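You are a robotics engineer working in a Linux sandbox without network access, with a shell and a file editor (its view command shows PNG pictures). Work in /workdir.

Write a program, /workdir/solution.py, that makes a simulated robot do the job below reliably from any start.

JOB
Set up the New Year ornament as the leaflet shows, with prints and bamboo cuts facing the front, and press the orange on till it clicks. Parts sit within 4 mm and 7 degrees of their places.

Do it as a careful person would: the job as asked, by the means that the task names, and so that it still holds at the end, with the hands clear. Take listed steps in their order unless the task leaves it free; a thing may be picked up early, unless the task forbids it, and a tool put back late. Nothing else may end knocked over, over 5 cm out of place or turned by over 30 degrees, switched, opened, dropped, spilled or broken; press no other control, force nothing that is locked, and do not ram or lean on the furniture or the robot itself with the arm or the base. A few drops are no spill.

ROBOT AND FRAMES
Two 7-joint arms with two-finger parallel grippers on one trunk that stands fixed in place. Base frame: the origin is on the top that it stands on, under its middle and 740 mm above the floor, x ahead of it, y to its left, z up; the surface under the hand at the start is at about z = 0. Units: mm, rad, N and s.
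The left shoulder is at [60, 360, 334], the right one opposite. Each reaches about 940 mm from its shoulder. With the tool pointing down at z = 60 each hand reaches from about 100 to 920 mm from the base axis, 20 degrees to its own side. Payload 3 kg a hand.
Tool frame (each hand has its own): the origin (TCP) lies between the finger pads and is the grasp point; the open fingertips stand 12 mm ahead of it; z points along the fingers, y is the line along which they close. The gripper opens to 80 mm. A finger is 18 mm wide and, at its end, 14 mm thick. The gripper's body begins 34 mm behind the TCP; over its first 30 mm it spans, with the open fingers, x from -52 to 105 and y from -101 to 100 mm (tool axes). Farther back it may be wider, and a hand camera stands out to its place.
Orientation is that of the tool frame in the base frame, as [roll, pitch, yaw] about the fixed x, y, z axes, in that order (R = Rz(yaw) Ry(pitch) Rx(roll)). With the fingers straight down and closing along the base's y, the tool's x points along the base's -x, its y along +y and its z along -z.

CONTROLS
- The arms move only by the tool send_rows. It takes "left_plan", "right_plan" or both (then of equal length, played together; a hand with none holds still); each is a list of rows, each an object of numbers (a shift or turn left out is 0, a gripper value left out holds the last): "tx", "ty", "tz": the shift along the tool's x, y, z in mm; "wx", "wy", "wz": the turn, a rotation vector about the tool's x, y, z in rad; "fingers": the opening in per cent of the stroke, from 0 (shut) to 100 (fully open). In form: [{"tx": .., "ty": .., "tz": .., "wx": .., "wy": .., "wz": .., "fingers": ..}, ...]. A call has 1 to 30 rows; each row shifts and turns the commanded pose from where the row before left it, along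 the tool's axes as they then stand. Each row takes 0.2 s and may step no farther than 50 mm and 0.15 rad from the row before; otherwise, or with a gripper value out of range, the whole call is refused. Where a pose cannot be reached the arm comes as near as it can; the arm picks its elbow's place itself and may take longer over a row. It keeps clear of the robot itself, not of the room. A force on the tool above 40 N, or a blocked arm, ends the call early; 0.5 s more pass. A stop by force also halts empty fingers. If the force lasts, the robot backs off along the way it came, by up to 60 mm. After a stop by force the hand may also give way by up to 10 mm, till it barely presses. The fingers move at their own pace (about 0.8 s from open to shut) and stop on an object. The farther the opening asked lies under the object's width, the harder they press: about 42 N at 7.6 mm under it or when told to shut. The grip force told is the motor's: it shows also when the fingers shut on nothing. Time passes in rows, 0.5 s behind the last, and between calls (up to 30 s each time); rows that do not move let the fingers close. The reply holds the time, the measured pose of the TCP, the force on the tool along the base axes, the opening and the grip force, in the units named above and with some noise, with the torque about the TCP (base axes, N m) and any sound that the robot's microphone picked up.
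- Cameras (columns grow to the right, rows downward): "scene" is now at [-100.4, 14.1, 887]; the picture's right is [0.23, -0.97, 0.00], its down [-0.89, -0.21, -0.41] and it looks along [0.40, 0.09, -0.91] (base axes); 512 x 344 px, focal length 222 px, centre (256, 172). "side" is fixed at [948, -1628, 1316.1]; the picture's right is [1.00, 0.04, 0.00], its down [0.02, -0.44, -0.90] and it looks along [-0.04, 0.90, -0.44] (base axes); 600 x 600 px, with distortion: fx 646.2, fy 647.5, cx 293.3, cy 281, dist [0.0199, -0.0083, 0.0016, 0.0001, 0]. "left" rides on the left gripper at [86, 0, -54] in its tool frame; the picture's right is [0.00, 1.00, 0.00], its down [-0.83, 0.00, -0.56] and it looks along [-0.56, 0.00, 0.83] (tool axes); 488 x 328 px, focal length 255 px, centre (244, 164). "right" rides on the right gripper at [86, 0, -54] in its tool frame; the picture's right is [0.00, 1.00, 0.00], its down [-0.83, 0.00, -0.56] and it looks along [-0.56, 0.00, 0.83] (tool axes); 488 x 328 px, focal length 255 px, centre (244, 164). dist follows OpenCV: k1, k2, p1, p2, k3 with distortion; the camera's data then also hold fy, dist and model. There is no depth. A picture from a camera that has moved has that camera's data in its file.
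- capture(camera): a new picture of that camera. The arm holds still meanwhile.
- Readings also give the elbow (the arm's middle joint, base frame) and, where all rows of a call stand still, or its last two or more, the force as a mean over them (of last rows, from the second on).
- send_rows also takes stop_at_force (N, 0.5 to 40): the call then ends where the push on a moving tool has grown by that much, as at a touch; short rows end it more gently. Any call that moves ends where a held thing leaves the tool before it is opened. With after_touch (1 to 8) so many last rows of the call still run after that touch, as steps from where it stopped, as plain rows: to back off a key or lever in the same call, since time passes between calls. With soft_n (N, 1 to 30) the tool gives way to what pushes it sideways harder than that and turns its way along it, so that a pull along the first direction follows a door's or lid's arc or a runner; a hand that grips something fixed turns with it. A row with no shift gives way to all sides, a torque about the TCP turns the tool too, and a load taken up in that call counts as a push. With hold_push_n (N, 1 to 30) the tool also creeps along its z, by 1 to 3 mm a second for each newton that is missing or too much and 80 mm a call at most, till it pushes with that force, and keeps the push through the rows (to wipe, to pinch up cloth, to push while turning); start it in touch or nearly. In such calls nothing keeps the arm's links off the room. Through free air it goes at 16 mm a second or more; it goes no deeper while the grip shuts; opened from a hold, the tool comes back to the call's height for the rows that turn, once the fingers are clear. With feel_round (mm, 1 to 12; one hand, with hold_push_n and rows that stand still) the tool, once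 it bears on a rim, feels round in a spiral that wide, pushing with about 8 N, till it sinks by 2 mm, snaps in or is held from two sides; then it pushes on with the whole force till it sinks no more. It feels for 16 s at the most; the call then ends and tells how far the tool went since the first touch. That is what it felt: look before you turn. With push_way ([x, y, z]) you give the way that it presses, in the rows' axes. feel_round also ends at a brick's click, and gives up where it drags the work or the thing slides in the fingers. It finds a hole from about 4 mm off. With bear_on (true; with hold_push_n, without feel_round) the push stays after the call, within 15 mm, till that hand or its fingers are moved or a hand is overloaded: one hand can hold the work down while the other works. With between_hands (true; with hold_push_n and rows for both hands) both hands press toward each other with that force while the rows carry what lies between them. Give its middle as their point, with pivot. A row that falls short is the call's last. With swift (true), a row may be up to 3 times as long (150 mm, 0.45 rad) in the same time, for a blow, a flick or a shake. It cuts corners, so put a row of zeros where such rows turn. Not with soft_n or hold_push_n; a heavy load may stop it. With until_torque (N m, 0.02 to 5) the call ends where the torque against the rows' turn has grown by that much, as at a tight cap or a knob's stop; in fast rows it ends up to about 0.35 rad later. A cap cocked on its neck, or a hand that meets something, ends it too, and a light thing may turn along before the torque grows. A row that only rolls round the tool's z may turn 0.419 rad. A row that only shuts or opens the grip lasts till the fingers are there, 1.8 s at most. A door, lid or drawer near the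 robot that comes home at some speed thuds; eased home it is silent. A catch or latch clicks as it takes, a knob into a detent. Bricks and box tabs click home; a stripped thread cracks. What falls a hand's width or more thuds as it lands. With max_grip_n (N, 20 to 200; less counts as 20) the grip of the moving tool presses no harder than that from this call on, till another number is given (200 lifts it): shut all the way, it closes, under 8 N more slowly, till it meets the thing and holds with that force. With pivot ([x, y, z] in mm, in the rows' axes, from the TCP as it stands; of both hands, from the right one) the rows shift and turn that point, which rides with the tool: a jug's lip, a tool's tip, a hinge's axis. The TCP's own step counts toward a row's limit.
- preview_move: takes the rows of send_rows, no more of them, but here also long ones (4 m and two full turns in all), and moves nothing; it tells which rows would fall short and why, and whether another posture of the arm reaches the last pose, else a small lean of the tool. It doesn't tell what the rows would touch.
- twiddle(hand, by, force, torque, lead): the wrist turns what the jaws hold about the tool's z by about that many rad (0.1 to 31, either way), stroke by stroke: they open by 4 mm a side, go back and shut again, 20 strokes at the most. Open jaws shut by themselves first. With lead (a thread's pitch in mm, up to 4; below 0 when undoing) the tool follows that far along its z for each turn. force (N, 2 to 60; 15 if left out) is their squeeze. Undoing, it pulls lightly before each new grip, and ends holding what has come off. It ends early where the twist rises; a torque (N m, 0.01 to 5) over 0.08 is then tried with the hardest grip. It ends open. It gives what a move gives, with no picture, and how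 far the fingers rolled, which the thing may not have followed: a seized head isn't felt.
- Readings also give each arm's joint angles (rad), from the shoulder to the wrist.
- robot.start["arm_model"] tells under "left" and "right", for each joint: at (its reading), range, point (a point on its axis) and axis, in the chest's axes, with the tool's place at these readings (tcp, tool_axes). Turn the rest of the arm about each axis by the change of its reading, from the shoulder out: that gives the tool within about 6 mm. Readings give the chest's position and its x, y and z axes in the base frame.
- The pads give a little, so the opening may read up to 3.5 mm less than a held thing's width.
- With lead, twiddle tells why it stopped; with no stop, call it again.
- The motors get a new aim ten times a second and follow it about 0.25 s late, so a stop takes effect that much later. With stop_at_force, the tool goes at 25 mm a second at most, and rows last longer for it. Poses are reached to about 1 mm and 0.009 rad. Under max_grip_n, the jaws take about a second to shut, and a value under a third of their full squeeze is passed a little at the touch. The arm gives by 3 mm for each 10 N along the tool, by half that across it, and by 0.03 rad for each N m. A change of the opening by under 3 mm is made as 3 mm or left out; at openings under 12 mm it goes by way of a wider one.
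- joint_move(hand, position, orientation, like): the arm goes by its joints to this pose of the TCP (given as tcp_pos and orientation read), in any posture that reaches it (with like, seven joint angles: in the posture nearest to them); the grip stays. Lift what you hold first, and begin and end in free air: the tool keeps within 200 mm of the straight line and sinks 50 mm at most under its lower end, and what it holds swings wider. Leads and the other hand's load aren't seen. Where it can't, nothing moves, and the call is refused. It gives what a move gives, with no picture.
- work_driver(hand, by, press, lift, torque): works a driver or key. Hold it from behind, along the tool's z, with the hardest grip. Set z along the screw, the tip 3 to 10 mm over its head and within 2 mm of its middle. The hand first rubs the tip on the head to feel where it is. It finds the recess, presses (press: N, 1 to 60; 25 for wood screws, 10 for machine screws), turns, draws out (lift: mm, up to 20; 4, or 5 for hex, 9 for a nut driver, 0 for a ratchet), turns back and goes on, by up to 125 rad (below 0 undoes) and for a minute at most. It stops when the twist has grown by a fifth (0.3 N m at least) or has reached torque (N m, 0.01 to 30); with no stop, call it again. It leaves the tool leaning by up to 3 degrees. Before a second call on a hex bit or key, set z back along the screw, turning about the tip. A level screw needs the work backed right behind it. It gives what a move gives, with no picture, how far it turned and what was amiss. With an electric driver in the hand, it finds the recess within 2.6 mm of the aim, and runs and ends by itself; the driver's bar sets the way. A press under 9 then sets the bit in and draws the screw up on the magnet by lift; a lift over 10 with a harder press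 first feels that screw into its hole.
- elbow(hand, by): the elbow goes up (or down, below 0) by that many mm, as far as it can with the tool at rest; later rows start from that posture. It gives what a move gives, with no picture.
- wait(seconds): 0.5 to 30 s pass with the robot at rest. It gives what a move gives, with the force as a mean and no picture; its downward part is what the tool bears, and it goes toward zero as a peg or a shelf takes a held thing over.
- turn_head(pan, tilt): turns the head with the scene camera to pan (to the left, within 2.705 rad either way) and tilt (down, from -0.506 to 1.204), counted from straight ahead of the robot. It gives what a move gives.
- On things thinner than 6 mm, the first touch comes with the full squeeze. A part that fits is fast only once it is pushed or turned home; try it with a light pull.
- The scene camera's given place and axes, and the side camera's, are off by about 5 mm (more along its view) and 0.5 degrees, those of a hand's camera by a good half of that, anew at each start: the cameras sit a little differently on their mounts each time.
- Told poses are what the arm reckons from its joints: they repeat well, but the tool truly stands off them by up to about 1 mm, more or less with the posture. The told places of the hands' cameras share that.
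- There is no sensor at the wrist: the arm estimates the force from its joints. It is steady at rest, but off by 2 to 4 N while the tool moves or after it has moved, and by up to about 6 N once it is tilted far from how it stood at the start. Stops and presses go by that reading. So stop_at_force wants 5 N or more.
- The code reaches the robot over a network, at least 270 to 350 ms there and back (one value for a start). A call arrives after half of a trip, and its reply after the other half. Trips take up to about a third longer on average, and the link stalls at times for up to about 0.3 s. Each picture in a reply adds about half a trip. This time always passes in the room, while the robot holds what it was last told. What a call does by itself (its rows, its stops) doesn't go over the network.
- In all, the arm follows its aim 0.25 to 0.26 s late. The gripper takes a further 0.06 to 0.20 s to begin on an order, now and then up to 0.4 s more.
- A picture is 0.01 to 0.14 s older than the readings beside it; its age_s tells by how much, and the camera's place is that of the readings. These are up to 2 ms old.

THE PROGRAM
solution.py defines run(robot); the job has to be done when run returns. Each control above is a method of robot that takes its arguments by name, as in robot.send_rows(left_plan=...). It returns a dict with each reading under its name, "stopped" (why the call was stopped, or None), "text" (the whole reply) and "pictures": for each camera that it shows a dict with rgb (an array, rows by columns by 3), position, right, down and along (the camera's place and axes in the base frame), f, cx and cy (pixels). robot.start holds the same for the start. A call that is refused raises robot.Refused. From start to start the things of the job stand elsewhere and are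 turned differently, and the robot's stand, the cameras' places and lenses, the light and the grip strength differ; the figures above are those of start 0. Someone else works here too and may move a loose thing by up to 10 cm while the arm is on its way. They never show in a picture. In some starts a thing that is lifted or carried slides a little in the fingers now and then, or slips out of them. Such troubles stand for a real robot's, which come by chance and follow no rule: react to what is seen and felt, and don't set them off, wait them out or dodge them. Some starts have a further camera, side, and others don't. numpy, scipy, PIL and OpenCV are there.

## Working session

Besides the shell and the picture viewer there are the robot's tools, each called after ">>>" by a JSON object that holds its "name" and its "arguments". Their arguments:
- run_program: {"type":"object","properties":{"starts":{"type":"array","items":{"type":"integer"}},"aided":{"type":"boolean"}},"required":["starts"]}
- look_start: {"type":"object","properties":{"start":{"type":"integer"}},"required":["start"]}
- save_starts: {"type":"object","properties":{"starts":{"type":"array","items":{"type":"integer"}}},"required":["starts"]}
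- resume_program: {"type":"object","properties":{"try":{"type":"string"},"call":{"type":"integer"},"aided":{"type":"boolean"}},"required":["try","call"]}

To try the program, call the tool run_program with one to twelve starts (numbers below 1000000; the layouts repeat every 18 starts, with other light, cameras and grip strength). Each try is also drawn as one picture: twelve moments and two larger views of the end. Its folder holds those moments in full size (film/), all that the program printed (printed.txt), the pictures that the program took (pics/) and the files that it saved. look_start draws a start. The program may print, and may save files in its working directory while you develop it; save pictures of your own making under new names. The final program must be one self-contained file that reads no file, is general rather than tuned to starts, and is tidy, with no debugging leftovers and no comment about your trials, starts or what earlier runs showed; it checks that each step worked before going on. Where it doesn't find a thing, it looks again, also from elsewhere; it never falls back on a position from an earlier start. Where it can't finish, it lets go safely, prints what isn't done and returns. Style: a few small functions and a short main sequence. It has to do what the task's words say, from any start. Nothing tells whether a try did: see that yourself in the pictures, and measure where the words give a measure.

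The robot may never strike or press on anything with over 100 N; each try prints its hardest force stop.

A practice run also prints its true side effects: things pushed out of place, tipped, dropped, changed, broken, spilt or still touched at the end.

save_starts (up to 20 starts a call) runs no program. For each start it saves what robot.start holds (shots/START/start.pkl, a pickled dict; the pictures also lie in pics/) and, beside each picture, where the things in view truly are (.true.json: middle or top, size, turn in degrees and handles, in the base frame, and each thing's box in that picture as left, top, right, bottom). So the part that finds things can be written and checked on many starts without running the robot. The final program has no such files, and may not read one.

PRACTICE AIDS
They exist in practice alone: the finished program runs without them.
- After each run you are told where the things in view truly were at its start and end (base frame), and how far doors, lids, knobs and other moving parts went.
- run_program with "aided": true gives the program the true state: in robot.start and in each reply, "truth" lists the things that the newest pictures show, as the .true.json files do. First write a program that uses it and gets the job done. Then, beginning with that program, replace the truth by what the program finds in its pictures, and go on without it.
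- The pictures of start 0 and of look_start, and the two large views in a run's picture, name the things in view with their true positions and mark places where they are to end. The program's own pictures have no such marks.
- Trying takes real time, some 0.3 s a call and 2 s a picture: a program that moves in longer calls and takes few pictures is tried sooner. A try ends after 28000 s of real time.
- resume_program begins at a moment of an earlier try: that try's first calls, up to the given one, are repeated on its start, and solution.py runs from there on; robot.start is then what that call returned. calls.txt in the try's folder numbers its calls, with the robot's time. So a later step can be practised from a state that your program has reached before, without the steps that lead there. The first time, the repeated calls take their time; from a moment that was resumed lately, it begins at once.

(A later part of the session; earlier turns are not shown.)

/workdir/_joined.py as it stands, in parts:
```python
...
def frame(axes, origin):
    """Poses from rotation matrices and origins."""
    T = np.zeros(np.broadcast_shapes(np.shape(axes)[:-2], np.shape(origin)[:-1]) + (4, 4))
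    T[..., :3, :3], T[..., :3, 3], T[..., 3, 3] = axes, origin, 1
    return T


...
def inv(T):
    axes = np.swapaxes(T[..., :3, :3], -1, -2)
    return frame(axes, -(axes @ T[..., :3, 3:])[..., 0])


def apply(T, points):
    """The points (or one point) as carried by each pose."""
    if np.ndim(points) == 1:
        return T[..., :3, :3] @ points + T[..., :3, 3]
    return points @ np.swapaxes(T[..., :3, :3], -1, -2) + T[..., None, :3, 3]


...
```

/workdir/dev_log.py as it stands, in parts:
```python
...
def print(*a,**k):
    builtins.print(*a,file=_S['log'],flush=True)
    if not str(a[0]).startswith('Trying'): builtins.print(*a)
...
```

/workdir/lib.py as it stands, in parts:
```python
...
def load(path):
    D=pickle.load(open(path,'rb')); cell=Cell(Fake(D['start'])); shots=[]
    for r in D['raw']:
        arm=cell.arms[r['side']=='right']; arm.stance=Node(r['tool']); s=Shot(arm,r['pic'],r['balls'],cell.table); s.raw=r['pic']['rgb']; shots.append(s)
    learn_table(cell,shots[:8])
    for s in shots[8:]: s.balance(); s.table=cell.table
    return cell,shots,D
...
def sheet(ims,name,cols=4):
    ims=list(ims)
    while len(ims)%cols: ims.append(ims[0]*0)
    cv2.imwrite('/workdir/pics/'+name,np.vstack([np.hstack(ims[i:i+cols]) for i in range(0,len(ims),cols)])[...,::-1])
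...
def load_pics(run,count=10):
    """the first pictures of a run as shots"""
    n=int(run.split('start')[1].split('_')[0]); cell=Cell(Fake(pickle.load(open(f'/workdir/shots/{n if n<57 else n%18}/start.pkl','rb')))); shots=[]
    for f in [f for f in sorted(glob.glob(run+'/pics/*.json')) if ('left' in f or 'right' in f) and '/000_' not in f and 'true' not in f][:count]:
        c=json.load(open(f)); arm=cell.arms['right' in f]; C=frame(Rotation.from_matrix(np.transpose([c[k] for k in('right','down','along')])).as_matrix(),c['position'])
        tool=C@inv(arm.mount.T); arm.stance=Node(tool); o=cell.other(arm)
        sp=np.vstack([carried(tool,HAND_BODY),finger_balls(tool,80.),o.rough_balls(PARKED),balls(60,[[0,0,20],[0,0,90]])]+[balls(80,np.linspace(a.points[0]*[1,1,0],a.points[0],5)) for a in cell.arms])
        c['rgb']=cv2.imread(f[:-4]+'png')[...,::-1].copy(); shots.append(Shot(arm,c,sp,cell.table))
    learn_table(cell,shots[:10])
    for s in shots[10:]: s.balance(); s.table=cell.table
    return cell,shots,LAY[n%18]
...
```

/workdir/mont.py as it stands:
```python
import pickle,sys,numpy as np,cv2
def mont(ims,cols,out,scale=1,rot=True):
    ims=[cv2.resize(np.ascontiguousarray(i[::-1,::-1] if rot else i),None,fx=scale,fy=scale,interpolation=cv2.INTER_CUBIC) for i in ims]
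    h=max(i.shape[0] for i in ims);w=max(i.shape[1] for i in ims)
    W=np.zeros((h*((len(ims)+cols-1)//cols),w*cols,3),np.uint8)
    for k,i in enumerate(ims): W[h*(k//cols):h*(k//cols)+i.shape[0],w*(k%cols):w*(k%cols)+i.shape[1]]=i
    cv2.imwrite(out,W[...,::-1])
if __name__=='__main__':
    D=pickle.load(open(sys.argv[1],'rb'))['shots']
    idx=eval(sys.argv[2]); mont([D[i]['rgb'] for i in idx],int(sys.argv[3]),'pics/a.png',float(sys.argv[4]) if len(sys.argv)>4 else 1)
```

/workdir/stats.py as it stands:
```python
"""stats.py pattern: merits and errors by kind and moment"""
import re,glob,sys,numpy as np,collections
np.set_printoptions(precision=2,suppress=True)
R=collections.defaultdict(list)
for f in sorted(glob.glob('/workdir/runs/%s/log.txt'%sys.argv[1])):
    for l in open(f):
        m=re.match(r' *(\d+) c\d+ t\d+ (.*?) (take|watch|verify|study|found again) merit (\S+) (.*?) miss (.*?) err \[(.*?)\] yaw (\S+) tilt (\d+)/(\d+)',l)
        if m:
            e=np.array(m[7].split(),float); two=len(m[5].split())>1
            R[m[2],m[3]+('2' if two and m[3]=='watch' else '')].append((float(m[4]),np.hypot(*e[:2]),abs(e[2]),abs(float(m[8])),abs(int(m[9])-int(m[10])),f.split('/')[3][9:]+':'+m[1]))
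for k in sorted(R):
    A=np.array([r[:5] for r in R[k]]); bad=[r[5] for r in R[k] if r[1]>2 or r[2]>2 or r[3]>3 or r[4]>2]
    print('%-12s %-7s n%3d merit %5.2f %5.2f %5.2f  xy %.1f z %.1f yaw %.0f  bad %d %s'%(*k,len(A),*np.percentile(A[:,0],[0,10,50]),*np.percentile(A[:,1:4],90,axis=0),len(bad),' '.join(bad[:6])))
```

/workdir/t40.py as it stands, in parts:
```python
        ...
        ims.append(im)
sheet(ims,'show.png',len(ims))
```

```bash
cd /workdir && grep -vE 'guesses|survey|REFUSED|Trying again|watch|inserted|take merit|^ \[|stopped: send_rows stopped in row' runs/023_start12/log.txt | awk '/^ 81 /{f=1} / c5[0-9][0-9] /{f=1} f' | cut -c1-150 | head -130
```

```text
 86 c510 t1992 large mochi verify merit 1.12 r0.92/215 l0.86/85 miss [0.8 0.5 0.2 0. ] err [ 0.7 -0.1  0.1] yaw 0 tilt 0/0 
 90 c527 t2015 fan gripped left 3.0 of 3.0 pitch 10 cost 3  miss   
 96 c554 t2115 fan verify merit 1.35 l0.85/359 r0.92/191 miss [0.8 0.1 0.1 0. ] err [ 1.4 -0.3 -0.2] yaw -0 tilt 0/0 
100 c571 t2143 small mochi gripped left 44.8 of 46.0 pitch 30 cost 8  miss   
107 c608 t2242 small mochi verify merit 0.61 l0.59/131 r0.81/62 miss [0.5 0.5 0.4 0. ] err [0.6 0.5 0.4] yaw 0 tilt 0/0 
111 c626 t2271 orange gripped left 29.2 of 30.0 pitch -10 cost 10  miss   
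        TROUBLE the orange is not where it was c629
        find orange 1.20 [[  0.   -0.    1. ]
112 c650 t2307 orange found again merit 1.31 r0.88/68 r0.92/65 miss  err [-0.3  1.   0.1] yaw 0 tilt 0/0 
116 c670 t2341 orange gripped left 29.4 of 30.0 pitch -10 cost 10  miss   
    heard: snap
        pressed [-1.2  1.9 17.9] snap z 125.4 
122 c708 t2444 orange verify merit 1.35 l0.91/87 r1.00/47 miss [0.2 0.4 0.  0. ] err [-0.5  0.4  0.1] yaw -0 tilt 0/0 
126 c726 t2471 tub gripped left 32.8 of 34.0 pitch -10 cost 10  miss   
132 c754 t2524 tub verify merit 1.39 l0.94/322 r0.70/23 miss [0.4 0.4 0.2 0. ] err [0.6 0.4 0.4] yaw 0 tilt 0/0 
136 c772 t2548 tub gripped right 32.4 of 34.0 pitch -20 cost 6  miss   
        TROUBLE the tub is not where it was c774
        find tub 0.71 [[   0.    -0.     1. ]
        find tub 0.78 [[   1.     0.1    0. ]
        find tub 0.75 [[   1.     0.2    0. ]
        find tub 0.77 [[   0.7   -0.7   -0. ]
        find tub 0.78 [[   0.5    0.8   -0. ]
        find tub 0.80 [[   0.6    0.8   -0. ]
        find tub 0.85 [[   0.8    0.6   -0. ]
        find tub 0.83 [[   0.8    0.6    0. ]
        find tub 0.75 [[   0.5    0.9   -0. ]
        find tub 0.72 [[   0.     1.    -0. ]
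        find tub 0.71 [[   0.2   -1.    -0. ]
        find tub 0.70 [[  -1.    -0.1   -0. ]
        TROUBLE the tub is nowhere to be seen c887
        find tub 0.79 [[   0.4   -0.9   -0. ]
        find tub 0.80 [[   0.7    0.7   -0. ]
        find tub 0.73 [[   0.8    0.7   -0. ]
        find tub 0.74 [[  -0.8    0.6    0. ]
        find tub 0.77 [[   0.    -0.     1. ]
        find tub 0.79 [[   0.1   -1.     0. ]
        find tub 0.78 [[   1.     0.2   -0. ]
        find tub 0.75 [[   0.9   -0.5    0. ]
        find tub 0.81 [[   1.     0.     0. ]
        find tub 0.74 [[   1.    -0.3    0. ]
        find tub 0.82 [[   0.6   -0.8   -0. ]
        find tub 0.72 [[   0.    -0.     1. ]
        TROUBLE the tub is nowhere to be seen c1004
        find tub 0.84 [[   0.4   -0.9   -0. ]
        find tub 0.78 [[   0.8    0.7    0. ]
        find tub 0.78 [[   0.6    0.8    0. ]
        find tub 0.78 [[   0.5    0.9    0. ]
        find tub 0.84 [[   1.    -0.3   -0. ]
        find tub 0.82 [[   0.     0.     1. ]
        find tub 0.78 [[   0.6    0.8    0. ]
        find tub 0.79 [[   0.     0.     1. ]
        find tub 0.80 [[   1.    -0.2   -0. ]
        find tub 0.77 [[   0.     0.     1. ]
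        find tub 0.78 [[   0.     0.     1. ]
        find tub 0.74 [[   1.     0.2    0. ]
        TROUBLE the tub is nowhere to be seen c1165
        find tub 0.79 [[  -0.9    0.5   -0. ]
        find tub 0.73 [[   1.    -0.1    0. ]
        find tub 0.74 [[   0.9    0.5    0. ]
        find tub 0.78 [[   1.    -0.1    0. ]
        find tub 0.81 [[   1.     0.2   -0. ]
        find tub 0.78 [[   1.     0.3   -0. ]
        find tub 0.75 [[  -0.2    1.    -0. ]
        find tub 0.71 [[   0.4   -0.9    0. ]
        find tub 0.74 [[   1.     0.2   -0. ]
        find tub 0.71 [[   1.     0.1   -0. ]
        find tub 0.74 [[   1.     0.1    0. ]
        find tub 0.88 [[   1.    -0.3   -0. ]
137 c1366 t3664 tub found again merit 0.43 l0.21/233 l0.25/222 miss  err [12.  -3.8 -0.5] yaw 0 tilt 88/165 
141 c1387 t3703 tub gripped right 31.4 of 34.0 pitch -30 cost 14  miss   
147 c1420 t3768 tub verify merit 0.40 r0.27/97 l0.52/143 miss [ 0.4 -2.3  0.8  0. ] err [191.8 -61.3  -2.4] yaw -0 tilt 1/0 
148 c1430 t3782 bamboo study merit 1.37 l0.92/293 miss  err [ 0.7 -0.5  0.2] yaw -0 tilt 0/0 
149 c1436 t3792 bamboo study merit 1.35 l0.90/279 miss  err [1.  1.4 0.3] yaw -0 tilt 0/0 
153 c1448 t3812 bamboo gripped left 19.4 of 20.8 pitch 40 cost 12  miss   
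159 c1481 t3884 bamboo verify merit 1.29 l0.93/294 r0.90/117 miss [ 0.2 -0.2  0.1  0.3] err [-1.   0.3  0.1] yaw -1 tilt 0/0 
160 c1488 t3893 bamboo study merit 1.35 l0.94/294 miss  err [ 0.8 -0.3  0.2] yaw -1 tilt 0/0 
161 c1488 t3901 bamboo aside to [320. 120.]  miss   
165 c1507 t3932 bamboo gripped right 20.6 of 20.9 pitch 50 cost 9  miss   
        TROUBLE the left arm was stopped in row 3 (left hand): the arm was blocked (arm near the other arm); the commanded pose is now the measured on
        TROUBLE the hand has no room to set the bamboo there c1533
        TROUBLE the hand has no room to set the bamboo there c1533
172 c1564 t4031 bamboo verify merit 1.21 r0.85/175 l0.92/97 miss [ 0.4 -0.8  0.2  0.9] err [-0.   0.3 -0.6] yaw -0 tilt 0/0 
173 c1573 t4044 bamboo study merit 1.38 r0.95/276 miss  err [0.7 0.6 0.3] yaw -0 tilt 0/0 
177 c1586 t4061 bamboo gripped right 20.0 of 20.9 pitch 40 cost 9  miss   
        TROUBLE the bamboo does not go into its place c1665
        TROUBLE the bamboo does not go into its place c1747
        TROUBLE the right arm has no clear way c1753
223 c1784 t4591 bamboo verify merit 1.01 r0.53/223 l0.93/159 miss [ 0.3 -0.2  0.1  0. ] err [0.5 0.3 0. ] yaw -1 tilt 0/0 
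224 c1794 t4606 bamboo study merit 1.27 r0.89/254 miss  err [0.2 1.2 0.2] yaw -0 tilt 0/0 
228 c1807 t4623 bamboo gripped right 20.0 of 20.8 pitch 40 cost 5  miss   
        TROUBLE the bamboo does not go into its place c1887
        TROUBLE the bamboo does not go into its place c1967
        TROUBLE the bamboo does not go into its place c2057
295 c2099 t5414 bamboo verify merit 1.21 r0.80/203 l0.82/115 miss [0.2 0.2 0.1 0.2] err [ 0.7 -1.2  0.4] yaw -1 tilt 0/0 
296 c2107 t5426 bamboo study merit 1.31 r0.93/225 miss  err [-0.2  2.2  0.2] yaw -1 tilt 0/0 
300 c2126 t5453 bamboo gripped left 19.2 of 19.6 pitch 40 cost 3  miss   
Trying another view, as the right arm has no clear way.
        TROUBLE the bamboo does not go into its place c2231
Not done, as the bamboo does not go into its place: bamboo, barrel, plaque
Trying another view, as the right arm has no clear way.
332 c2259 t5815 bamboo verify merit 1.04 l0.79/197 miss [ 1.1 -0.3  0.2  0.6] err [ 0.3 -1.2 -0.1] yaw -0 tilt 0/0 
```

View /workdir/runs/023_start12/film.png

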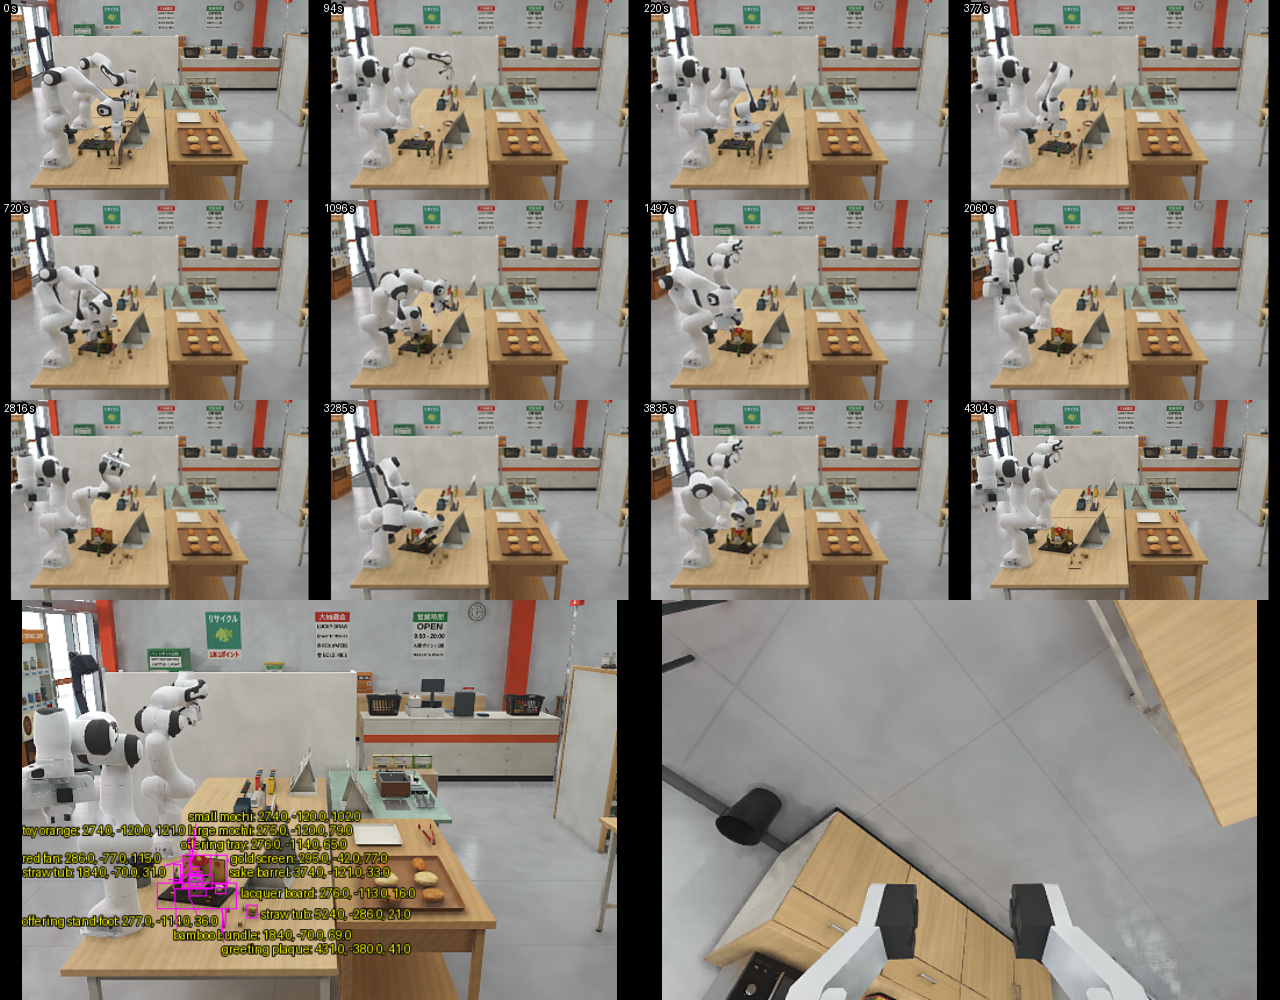

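```bash
cd /workdir && grep -nE -A40 '^136 c772' runs/023_start12/log.txt | cut -c1-170 | head -34; grep -nE '^13[3-9]|^14[0-7]' runs/023_start12/log.txt | cut -c1-170; sed -n 770,790p runs/023_start12/calls.txt | cut -c1-220; ls runs/023_start12/pics | wc -l; ls runs/023_start12/pics | sed -n 1,12p
```

```text
288:136 c772 t2548 tub gripped right 32.4 of 34.0 pitch -20 cost 6  miss   
289-        TROUBLE the tub is not where it was c774
290-Trying again, as the tub is not where it was.
291-        find tub 0.71 [[   0.    -0.     1. ]
292- [ 525.8 -285.1   -0. ]] 
293-        find tub 0.78 [[   1.     0.1    0. ]
294- [ 512.8 -286.1   17. ]] 
295-        find tub 0.75 [[   1.     0.2    0. ]
296- [ 513.3 -288.    17. ]] 
297-        find tub 0.77 [[   0.7   -0.7   -0. ]
298- [ 513.  -274.6   17. ]] 
299-        find tub 0.78 [[   0.5    0.8   -0. ]
300- [ 517.1 -297.5   17. ]] 
301-        find tub 0.80 [[   0.6    0.8   -0. ]
302- [ 517.2 -297.9   17. ]] 
303-        find tub 0.85 [[   0.8    0.6   -0. ]
304- [ 516.2 -290.9   17. ]] 
305-        find tub 0.83 [[   0.8    0.6    0. ]
306- [ 515.3 -291.2   17. ]] 
307-        find tub 0.75 [[   0.5    0.9   -0. ]
308- [ 520.1 -298.5   17. ]] 
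309-        find tub 0.72 [[   0.     1.    -0. ]
310- [ 523.9 -301.8   17. ]] 
311-        find tub 0.71 [[   0.2   -1.    -0. ]
312- [ 515.  -270.9   17. ]] 
313-        find tub 0.70 [[  -1.    -0.1   -0. ]
314- [ 541.1 -285.4   17. ]] 
315-        TROUBLE the tub is nowhere to be seen c887
316-Trying again, as the tub is nowhere to be seen.
317-        find tub 0.79 [[   0.4   -0.9   -0. ]
318- [ 523.8 -273.1   17. ]] 
319-        find tub 0.80 [[   0.7    0.7   -0. ]
320- [ 514.5 -295.5   17. ]] 
321-        find tub 0.73 [[   0.8    0.7   -0. ]
285:133 c765 t2538 tub take merit 1.11 r0.73/175 miss  err [ 1.3  0.6 -0. ] yaw -0 tilt 0/0 
286:134 c768 t2544 tub take merit 1.38 r0.94/541 miss  err [0.7 0.5 0.5] yaw -0 tilt 0/0 
287:135 c771 t2546 tub take merit 1.25 r0.93/658 miss  err [0.7 0.5 0.5] yaw -0 tilt 0/0 
288:136 c772 t2548 tub gripped right 32.4 of 34.0 pitch -20 cost 6  miss   
396:137 c1366 t3664 tub found again merit 0.43 l0.21/233 l0.25/222 miss  err [12.  -3.8 -0.5] yaw 0 tilt 88/165 
397:138 c1380 t3694 tub take merit 0.50 r0.30/249 miss  err [12.1 -2.  -0.6] yaw -0 tilt 88/165 
398:139 c1383 t3698 tub take merit 0.40 r0.20/360 miss  err [11.7 -2.1 -0.5] yaw -0 tilt 89/165 
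399:140 c1386 t3701 tub take merit 0.38 r0.14/479 miss  err [11.8 -2.4  2.4] yaw -0 tilt 90/165 
400:141 c1387 t3703 tub gripped right 31.4 of 34.0 pitch -30 cost 14  miss   
402:142 c1394 t3716 tub watch merit -0.20 r0.27/530 miss [ 13.8 118.    3.1   0. ] err [-140.1  147.8  127.9] yaw -0 tilt 3/165 slip [ 0. -0.  0.  0.  0.  0.]
404:143 c1405 t3743 tub watch merit 0.16 r0.14/591 l0.16/69 miss [ 1.2 27.8  0.7  0. ] err [190.7 -61.4  27.7] yaw -0 tilt 1/0 slip [ 0.1  1.7 -0.  -5.5 -0.1 -8.3]
406:144 c1409 t3751 tub watch merit 0.17 r0.16/603 l0.15/67 miss [ 0.5 12.1  0.9  0. ] err [191.2 -61.8  12. ] yaw -0 tilt 1/0 slip [ 0.1  1.7  0.1 -5.5 -0.1 -8.3]
407:145 c1411 t3756 tub inserted False [-1.9 -2.3  1.6]  miss   
409:146 c1414 t3760 tub watch merit 0.32 r0.25/539 l0.55/53 miss [0.8 1.2 0.5 0. ] err [191.8 -60.4   1.1] yaw 0 tilt 1/0 slip [ 0.1  1.7  0.  -5.5 -0.1 -8.3]
411:147 c1420 t3768 tub verify merit 0.40 r0.27/97 l0.52/143 miss [ 0.4 -2.3  0.8  0. ] err [191.8 -61.3  -2.4] yaw -0 tilt 1/0 
770 1460.4 s joint_move
771 1461.7 s wait
772 1462.0 s capture
773 1466.3 s joint_move
774 1467.6 s wait
775 1468.0 s capture
776 1476.6 s joint_move
777 1478.0 s wait
778 1478.3 s capture
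779 1481.6 s joint_move
780 1484.7 s joint_move
781 1486.0 s wait
782 1486.4 s capture
783 1495.4 s joint_move
784 1497.2 s joint_move
785 1498.5 s wait
786 1498.8 s capture
787 1503.2 s joint_move
788 1506.6 s joint_move
789 1507.9 s wait
790 1508.3 s capture
1082
000_left.json
000_left.png
000_right.json
000_right.png
000_scene.json
000_scene.png
000_side.json
000_side.png
016_left.json
016_left.png
020_left.json
020_left.png
```

```bash
cd /workdir && ls runs/023_start12/pics | grep -E '^(76|77|78|79|80)[0-9]_.*png' | tr '\n' ' '; python - <<'EOF'
from lib import *
run='runs/023_start12'
fs=[f for f in sorted(glob.glob(run+'/pics/*.png'),key=lambda f:int(f.split('/')[-1].split('_')[0])) if 755<int(f.split('/')[-1].split('_')[0])<830]
ims=[]
for f in fs:
    c=json.load(open(f[:-3]+'json')); C=frame(np.transpose([c[k] for k in('right','down','along')]),c['position']); p=apply(inv(C),np.array([540,-280,17.])); 
    if p[2]<50: continue
    u=p[:2]/p[2]*c['f']+[c['cx'],c['cy']]; r=75/p[2]*c['f']; k=160/r
    if not(0<u[0]<488 and 0<u[1]<328): continue
    im=cv2.warpAffine(cv2.imread(f)[...,::-1],np.array([[k,0,160-k*u[0]],[0,k,160-k*u[1]]]),(320,320),flags=cv2.INTER_CUBIC); cv2.putText(im,f.split('/')[-1],(5,20),0,.6,(255,255,0),2); ims.append(im)
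sheet(ims[:12],'show.png',4)
EOF
```

```text
762_left.png 763_right.png 774_left.png 777_left.png 780_left.png 788_left.png 794_left.png 795_right.png 798_left.png 799_right.png 803_left.png 804_right.png 809_left.png 
```

View /workdir/pics/show.png

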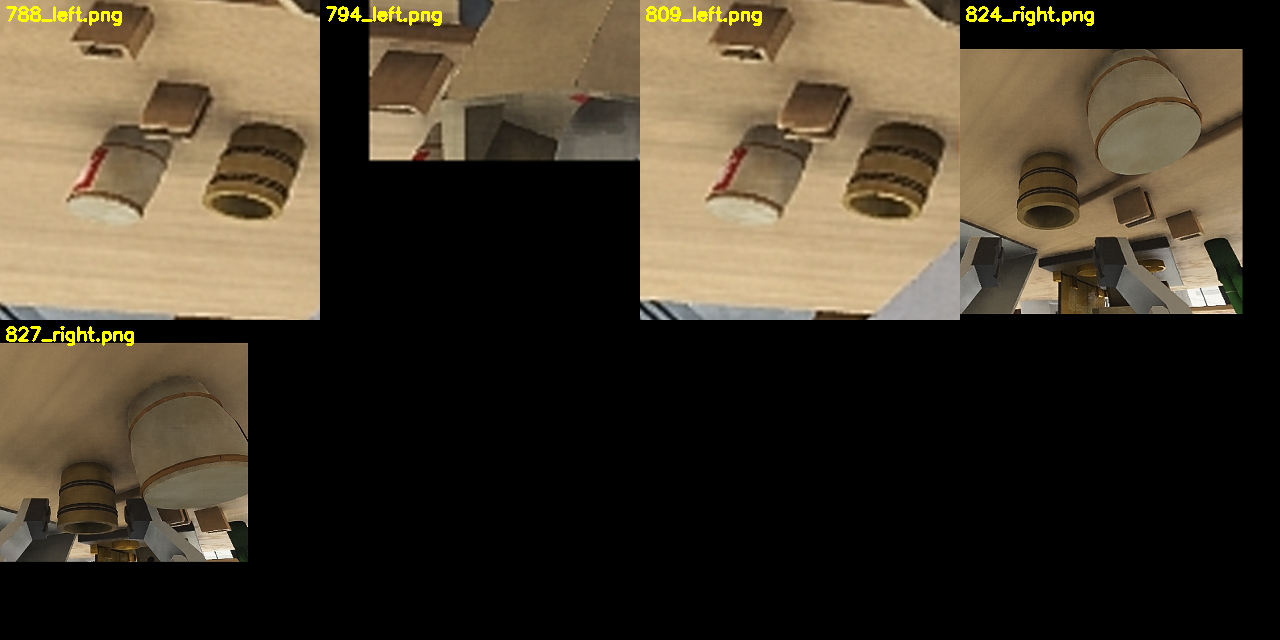

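```bash
cd /workdir && cat > crop.py <<'EOF'
"""crop.py run from to x y z [radius]: crops of a run's pictures about a point"""
from lib import *
run=glob.glob('runs/'+sys.argv[1])[0]; a,b=map(int,sys.argv[2:4]); P=np.array(sys.argv[4:7],float); R=float(sys.argv[7]) if len(sys.argv)>7 else 75
num=lambda f:int(f.split('/')[-1].split('_')[0]); ims=[]
for f in [f for f in sorted(glob.glob(run+'/pics/*.png'),key=num) if a<=num(f)<=b]:
    c=json.load(open(f[:-3]+'json')); C=frame(np.transpose([c[k] for k in('right','down','along')]),c['position']); p=apply(inv(C),P)
    if p[2]<50: continue
    u=p[:2]/p[2]*c['f']+[c['cx'],c['cy']]; r=R/p[2]*c['f']; k=160/r
    if not(0<u[0]<488 and 0<u[1]<328): continue
    im=cv2.warpAffine(cv2.imread(f)[...,::-1],np.array([[k,0,160-k*u[0]],[0,k,160-k*u[1]]]),(320,320),flags=cv2.INTER_CUBIC); cv2.putText(im,f.split('/')[-1],(5,20),0,.6,(255,255,0),2); ims.append(im)
sheet(ims[:12],'show.png',4)
EOF
python crop.py 023_start12 828 905 535 -285 17
```

```text
(no output)
```

View /workdir/pics/show.png

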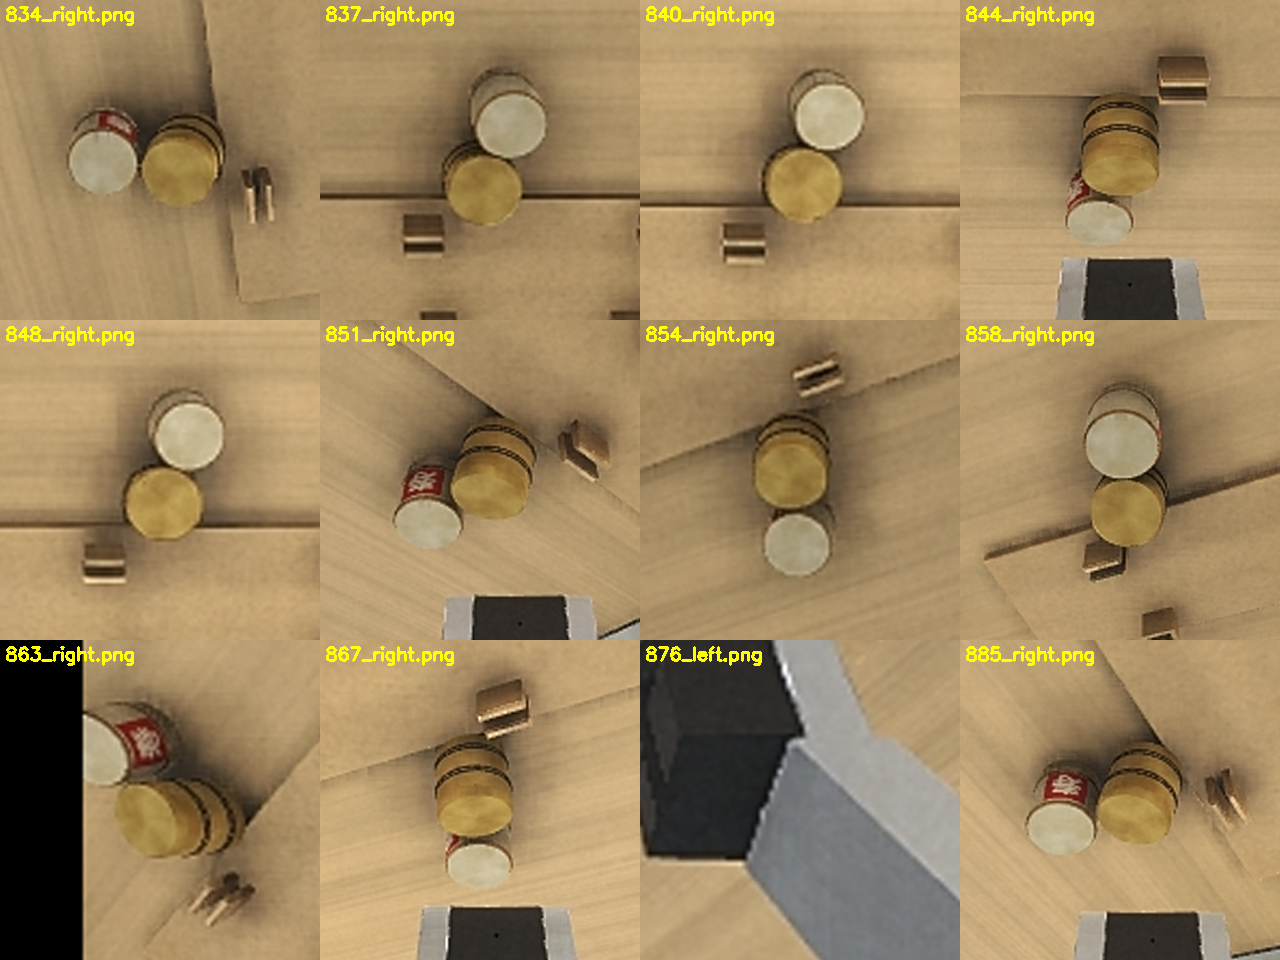

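```bash
cd /workdir && for s in 1 13 3 14 12; do echo == $s; grep -vE 'guesses|survey|REFUSED|Trying again|^ \[' runs/023_start$s/log.txt | grep -B2 -A3 'is not where' | cut -c1-150 | head -$([ $s = 12 ] && echo 14 || echo 60); done; grep -l 'left the tool' runs/*/log.txt runs/*/printed.txt 2>/dev/null
```

```text
== 1
119 c623 t1952 barrel take merit 1.20 r0.73/282 miss  err [-0.6 -0.6 -0.1] yaw -1 tilt 0/0 
120 c626 t1957 barrel take merit -0.70 r0.01/423 miss  err [ 25.4 -45.5  -0.1] yaw -1 tilt 0/0 
        TROUBLE the barrel is not where it was c626
        find barrel 1.22 [[ -0.    0.    1. ]
121 c648 t1991 barrel found again merit 1.32 l0.82/196 l0.89/193 miss  err [-0.2  0.1  0. ] yaw 1 tilt 0/0 
122 c651 t1995 barrel study merit 1.18 l0.89/181 miss  err [-0.5 -0.3  0. ] yaw -142 tilt 0/0 
== 13
 25 c197 t756 tray gripped left 2.2 of 3.0 pitch 0 cost 13  miss   
 26 c210 t810 tray watch merit 1.34 l0.90/504 miss [  0.6 103.2   0.8   0.2] err [ 0.3 -0.4  0.4] yaw -0 tilt 1/1 slip [0. 0. 0. 0. 0. 0.]
        TROUBLE the tray is not where it was c211
        find tray 1.10 [[ -0.   -0.    1. ]
 27 c227 t840 tray found again merit 1.07 r0.81/764 r0.81/750 miss  err [ 0.9 -0.7 -0.5] yaw 0 tilt 0/1 
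 28 c233 t850 tray take merit 1.14 r0.88/763 miss  err [ 0.4 -0.5  0.4] yaw 0 tilt 0/1 
== 3
 77 c437 t1520 tub take merit 1.27 r0.80/362 miss  err [-1.  -0.3  0. ] yaw -0 tilt 0/0 
 78 c440 t1525 tub take merit -0.68 r0.03/565 miss  err [47.4 43.8  0.7] yaw 0 tilt 0/0 
        TROUBLE the tub is not where it was c440
        find tub 1.23 [[  0.    0.    1. ]
 79 c455 t1547 tub found again merit 1.25 r0.81/298 r0.74/288 miss  err [-0.1  0.3 -0.1] yaw -0 tilt 0/0 
 80 c459 t1562 tub take merit 1.33 r0.86/397 miss  err [-0.7  0.4  0.1] yaw 0 tilt 0/0 
== 14
 31 c238 t942 tray verify merit 1.41 r0.97/844 l0.85/582 miss [0.4 0.5 0.1 0. ] err [-0.2  0.3 -0.3] yaw 0 tilt 0/0 
 32 c249 t967 large mochi take merit -0.01 l0.00/0 miss  err [ 0.  -0.5  0.4] yaw 0 tilt 0/0 
        TROUBLE the large mochi is not where it was c249
        find large mochi 1.35 [[ -0.    0.    1. ]
 33 c267 t991 large mochi found again merit 1.36 r0.90/83 r0.96/84 miss  err [-0.3 -0.1 -0.1] yaw -0 tilt 0/0 
 34 c277 t1019 large mochi take merit -0.01 l0.00/0 miss  err [-0.8 -0.8  0.4] yaw 0 tilt 0/0 
        TROUBLE the large mochi is not where it was c277
        find large mochi 1.36 [[  0.    0.    1. ]
 35 c293 t1044 large mochi found again merit 1.32 r0.94/82 r0.85/84 miss  err [ 0.1  0.  -0.1] yaw -0 tilt 0/0 
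 36 c306 t1071 large mochi take merit -0.00 l0.00/0 miss  err [-0.1 -0.3  0.3] yaw 0 tilt 0/0 
        TROUBLE the large mochi is not where it was c306
        find large mochi 1.34 [[  0.    0.    1. ]
 37 c325 t1100 large mochi found again merit 1.31 r0.99/83 r0.78/85 miss  err [ 0.1 -0.  -0.1] yaw -0 tilt 0/0 
 38 c335 t1123 large mochi take merit -0.01 l0.00/0 miss  err [-0.6 -0.9  0.2] yaw 0 tilt 0/0 
        TROUBLE the large mochi is not where it was c335
        find large mochi 1.36 [[  0.    0.    1. ]
 39 c352 t1149 large mochi found again merit 1.38 r0.98/63 r0.95/82 miss  err [-0.5 -0.1 -0.1] yaw 0 tilt 0/0 
 40 c363 t1171 large mochi take merit -0.02 l0.00/0 miss  err [-0.4 -1.1  0.5] yaw -0 tilt 0/0 
        TROUBLE the large mochi is not where it was c363
        find large mochi 1.31 [[  0.    0.    1. ]
 41 c381 t1203 large mochi found again merit 1.25 r0.90/83 r0.73/97 miss  err [ 0.4  0.1 -0.1] yaw -0 tilt 0/0 
 42 c391 t1224 large mochi take merit -0.00 l0.00/0 miss  err [-0.9 -0.3  0.8] yaw 0 tilt 0/0 
        TROUBLE the large mochi is not where it was c391
        find large mochi 1.38 [[ -0.    0.    1. ]
 43 c410 t1256 large mochi found again merit 1.34 r0.98/95 r0.84/94 miss  err [-0.3 -0.3 -0.1] yaw 0 tilt 0/0 
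 44 c414 t1265 large mochi take merit 1.32 r0.94/103 miss  err [-0.  -0.4 -0.2] yaw 0 tilt 0/0 
--
142 c875 t2405 barrel take merit 1.22 r0.76/263 miss  err [-0.4 -1.1 -1. ] yaw -2 tilt 0/0 
143 c876 t2407 barrel gripped right 0.0 of 32.0 pitch -10 cost 10  miss   
        TROUBLE the barrel is not where it was c877
        find barrel 1.22 [[  -0.    -0.     1. ]
144 c897 t2439 barrel found again merit 1.30 r0.76/116 r0.91/151 miss  err [-0.2  0.2  0. ] yaw -0 tilt 0/0 
145 c900 t2442 barrel study merit 1.20 r0.90/175 miss  err [ 0.  -0.4  0. ] yaw 3 tilt 0/0 
--
164 c1003 t2647 plaque watch merit 0.78 r0.62/340 l0.21/14 miss [0.4 0.7 0.3 0.1] err [-0.1  0.3 -0.3] yaw 1 tilt 0/0 slip [-0. -0.  0.  0. -0. -0.]
165 c1009 t2655 plaque verify merit 0.97 r0.81/240 l0.48/93 miss [ 1.4 -2.6  0.8  0.8] err [-0.4  1.8 -2.6] yaw 1 tilt 1/0 
        TROUBLE the plaque is not where it was c1009
== 12
 18 c171 t1171 foot take merit 1.05 l0.79/378 miss  err [-1.2 -2.3  0.8] yaw 0 tilt 0/0 
 19 c174 t1176 foot take merit -0.49 l0.10/411 miss  err [-63.   21.6   1.1] yaw -5 tilt 0/0 
        TROUBLE the foot is not where it was c174
        find foot 1.04 [[  0.    0.    1. ]
 20 c188 t1195 foot found again merit 0.87 l0.53/279 l0.74/277 miss  err [-0.4 -2.1  0. ] yaw -1 tilt 0/0 
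 21 c192 t1202 foot take merit 1.07 l0.86/378 miss  err [-1.  -1.5  0.7] yaw -1 tilt 0/0 
--
110 c625 t2269 orange take merit 1.07 l0.91/170 miss  err [-0.3 -1.6  1.8] yaw 0 tilt 0/0 
111 c626 t2271 orange gripped left 29.2 of 30.0 pitch -10 cost 10  miss   
        TROUBLE the orange is not where it was c629
        find orange 1.20 [[  0.   -0.    1. ]
112 c650 t2307 orange found again merit 1.31 r0.88/68 r0.92/65 miss  err [-0.3  1.   0.1] yaw 0 tilt 0/0 
113 c663 t2332 orange take merit 1.33 l0.98/85 miss  err [-0.3 -2.3  0. ] yaw 0 tilt 0/0 
--
runs/018_start6/log.txt
runs/019_start10/log.txt
runs/019_start24/log.txt
runs/018_start6/printed.txt
```

```bash
cd /workdir && python stats.py '023*' | grep -vE ' take |study' | cut -c1-130; python - <<'EOF'
import pickle
D=pickle.load(open('runs/023_start12/s137.pkl','rb'))
print([t for t in D['truth'] if t['tilt']>20])
EOF
grep -B3 -A3 'left the tool' runs/018_start6/log.txt runs/019_start10/log.txt runs/019_start24/log.txt | cut -c1-190 | head -30
```

```text
bamboo       verify  n 31 merit  1.01  1.11  1.27  xy 1.4 z 0.6 yaw 1  bad 0 
bamboo       watch   n 44 merit  0.36  0.97  1.19  xy 1.3 z 0.9 yaw 1  bad 1 12:301
bamboo       watch2  n172 merit  0.53  0.95  1.10  xy 1.4 z 0.8 yaw 2  bad 2 12:303 12:309
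barrel       found again n  2 merit  1.30  1.30  1.31  xy 0.3 z 0.0 yaw 1  bad 0 
barrel       verify  n 13 merit  1.13  1.15  1.19  xy 1.3 z 1.0 yaw 2  bad 1 8:125
barrel       watch   n 13 merit  0.53  0.68  0.87  xy 1.5 z 0.9 yaw 2  bad 0 
barrel       watch2  n 40 merit  0.27  0.48  0.74  xy 1.3 z 1.1 yaw 3  bad 0 
board        found again n  5 merit  1.27  1.27  1.40  xy 1.5 z 1.0 yaw 0  bad 0 
fan          verify  n 12 merit  1.26  1.26  1.33  xy 0.9 z 0.3 yaw 0  bad 0 
fan          watch   n 12 merit  0.70  0.84  1.06  xy 1.9 z 0.7 yaw 0  bad 2 13:52 14:58
fan          watch2  n 37 merit  0.54  0.84  1.02  xy 0.7 z 0.6 yaw 0  bad 0 
foot         found again n  1 merit  0.87  0.87  0.87  xy 2.1 z 0.0 yaw 1  bad 1 12:20
foot         verify  n 12 merit  1.20  1.26  1.31  xy 1.1 z 0.6 yaw 1  bad 0 
foot         watch   n 12 merit  0.44  0.49  0.82  xy 1.2 z 1.0 yaw 0  bad 0 
foot         watch2  n 36 merit  0.80  0.90  1.04  xy 1.0 z 0.6 yaw 1  bad 0 
large mochi  found again n  6 merit  1.25  1.28  1.33  xy 0.5 z 0.1 yaw 0  bad 0 
large mochi  verify  n 12 merit  0.93  0.95  1.00  xy 0.7 z 0.6 yaw 0  bad 0 
large mochi  watch   n 12 merit  0.65  0.96  1.15  xy 1.1 z 0.4 yaw 0  bad 0 
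large mochi  watch2  n 36 merit  0.47  0.66  0.92  xy 1.1 z 0.6 yaw 0  bad 0 
orange       found again n  1 merit  1.31  1.31  1.31  xy 1.0 z 0.1 yaw 0  bad 0 
orange       verify  n 12 merit  1.19  1.21  1.27  xy 0.7 z 0.6 yaw 0  bad 0 
orange       watch   n 12 merit  0.27  0.91  1.08  xy 1.8 z 1.0 yaw 0  bad 1 2:66
orange       watch2  n 41 merit  0.67  0.74  1.03  xy 2.6 z 1.2 yaw 0  bad 8 1:67 1:68 12:121 5:67 5:68 5:70
plaque       verify  n 11 merit  0.79  0.82  0.92  xy 1.4 z 0.4 yaw 2  bad 1 14:165
plaque       watch   n 11 merit  0.25  0.35  0.56  xy 1.1 z 0.7 yaw 0  bad 0 
plaque       watch2  n 41 merit  0.29  0.63  0.81  xy 1.3 z 1.4 yaw 1  bad 3 3:140 3:142 3:143
screen       verify  n 12 merit  0.54  0.74  1.02  xy 1.0 z 0.6 yaw 0  bad 0 
screen       watch   n 12 merit -0.28  0.13  0.68  xy 1.1 z 8.3 yaw 0  bad 9 0:21 1:16 11:21 13:16 14:16 3:21
screen       watch2  n 39 merit  0.37  0.55  0.98  xy 1.1 z 0.8 yaw 1  bad 2 0:22 0:23
small mochi  verify  n 12 merit  0.61  0.68  0.77  xy 0.9 z 1.0 yaw 0  bad 0 
small mochi  watch   n 12 merit  0.29  0.46  0.69  xy 1.1 z 0.7 yaw 0  bad 1 12:101
small mochi  watch2  n 38 merit  0.24  0.67  1.15  xy 0.9 z 0.8 yaw 0  bad 4 12:102 2:57 2:58 2:60
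tray         found again n  1 merit  1.07  1.07  1.07  xy 1.1 z 0.5 yaw 0  bad 0 
tray         verify  n 12 merit  1.23  1.30  1.39  xy 1.1 z 0.3 yaw 0  bad 0 
tray         watch   n 14 merit  0.59  1.01  1.31  xy 1.0 z 1.0 yaw 0  bad 0 
tray         watch2  n 55 merit  1.00  1.07  1.23  xy 1.2 z 0.9 yaw 0  bad 0 
tub          found again n  2 merit  0.43  0.51  0.84  xy 11.4 z 0.5 yaw 0  bad 1 12:137
tub          verify  n 24 merit  0.40  1.24  1.37  xy 0.9 z 0.8 yaw 0  bad 1 12:147
tub          watch   n 27 merit -0.20  0.83  1.02  xy 1.0 z 0.9 yaw 0  bad 1 12:142
tub          watch2  n 69 merit  0.16  1.00  1.14  xy 1.1 z 0.6 yaw 0  bad 3 12:143 12:144 12:146
[{'name': 'straw tub', 'centre': [524.0, -286.0, 21.0], 'size': [34.0, 34.0, 34.0], 'yaw': -44.0, 'tilt': 165, 'foot_top_z': [-2.0, 44.0]}]
runs/018_start6/log.txt- 31 c259 t473 large mochi take merit 1.00 r0.54/189 miss  err [ 1.2 -0.6 -0.4] yaw 0 tilt 0/0 
runs/018_start6/log.txt- 32 c262 t477 large mochi between merit 0.66 r0.18/280 miss  err [ 2.9 -0.2 -0.5] yaw -0 tilt 0/0 
runs/018_start6/log.txt- 33 c263 t479 large mochi gripped right 56.8 of 58.0 pitch 0 cost 8  miss   
runs/018_start6/log.txt:    stopped: send_rows stopped in row 3 (right hand): the held thing left the tool; the commanded pose is now the measured one
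runs/018_start6/log.txt-Traceback (most recent call last):
runs/018_start6/log.txt-  File "solution.py", line 1498, in run
runs/018_start6/log.txt-    try: _run(robot)
--
runs/018_start6/log.txt-    ~~~~~~~~~~^^^^^^^^^^^^^^^^^^^^^^^^^^^^^^^^^^^^^^^^^
runs/018_start6/log.txt-  File "solution.py", line 794, in reach
runs/018_start6/log.txt-    raise Trouble(f'the {arm.side} hand was stopped: {reply["stopped"]}')
runs/018_start6/log.txt:<run_path>.Trouble: the right hand was stopped: stopped in row 3 (right hand): the held thing left the tool; the commanded pose is now the measured one
runs/018_start6/log.txt-
--
runs/019_start10/log.txt:tray TROUBLE in carry the left arm was stopped: stopped (left hand): the held thing left the tool; the commanded pose is now the mea | z 164 w 0.0 (array([  10.,   -
runs/019_start10/log.txt-end
--
runs/019_start24/log.txt-tray slid [  0.   1. -13.] tilt 4
runs/019_start24/log.txt-tub slid [ 0. -1. -4.] tilt 0
runs/019_start24/log.txt:bamboo TROUBLE in back the right arm was stopped: stopped (right hand): the held thing left the tool; the commanded pose is now the m | z 179 w 0.0 (array([-105.,  1
runs/019_start24/log.txt-end
```

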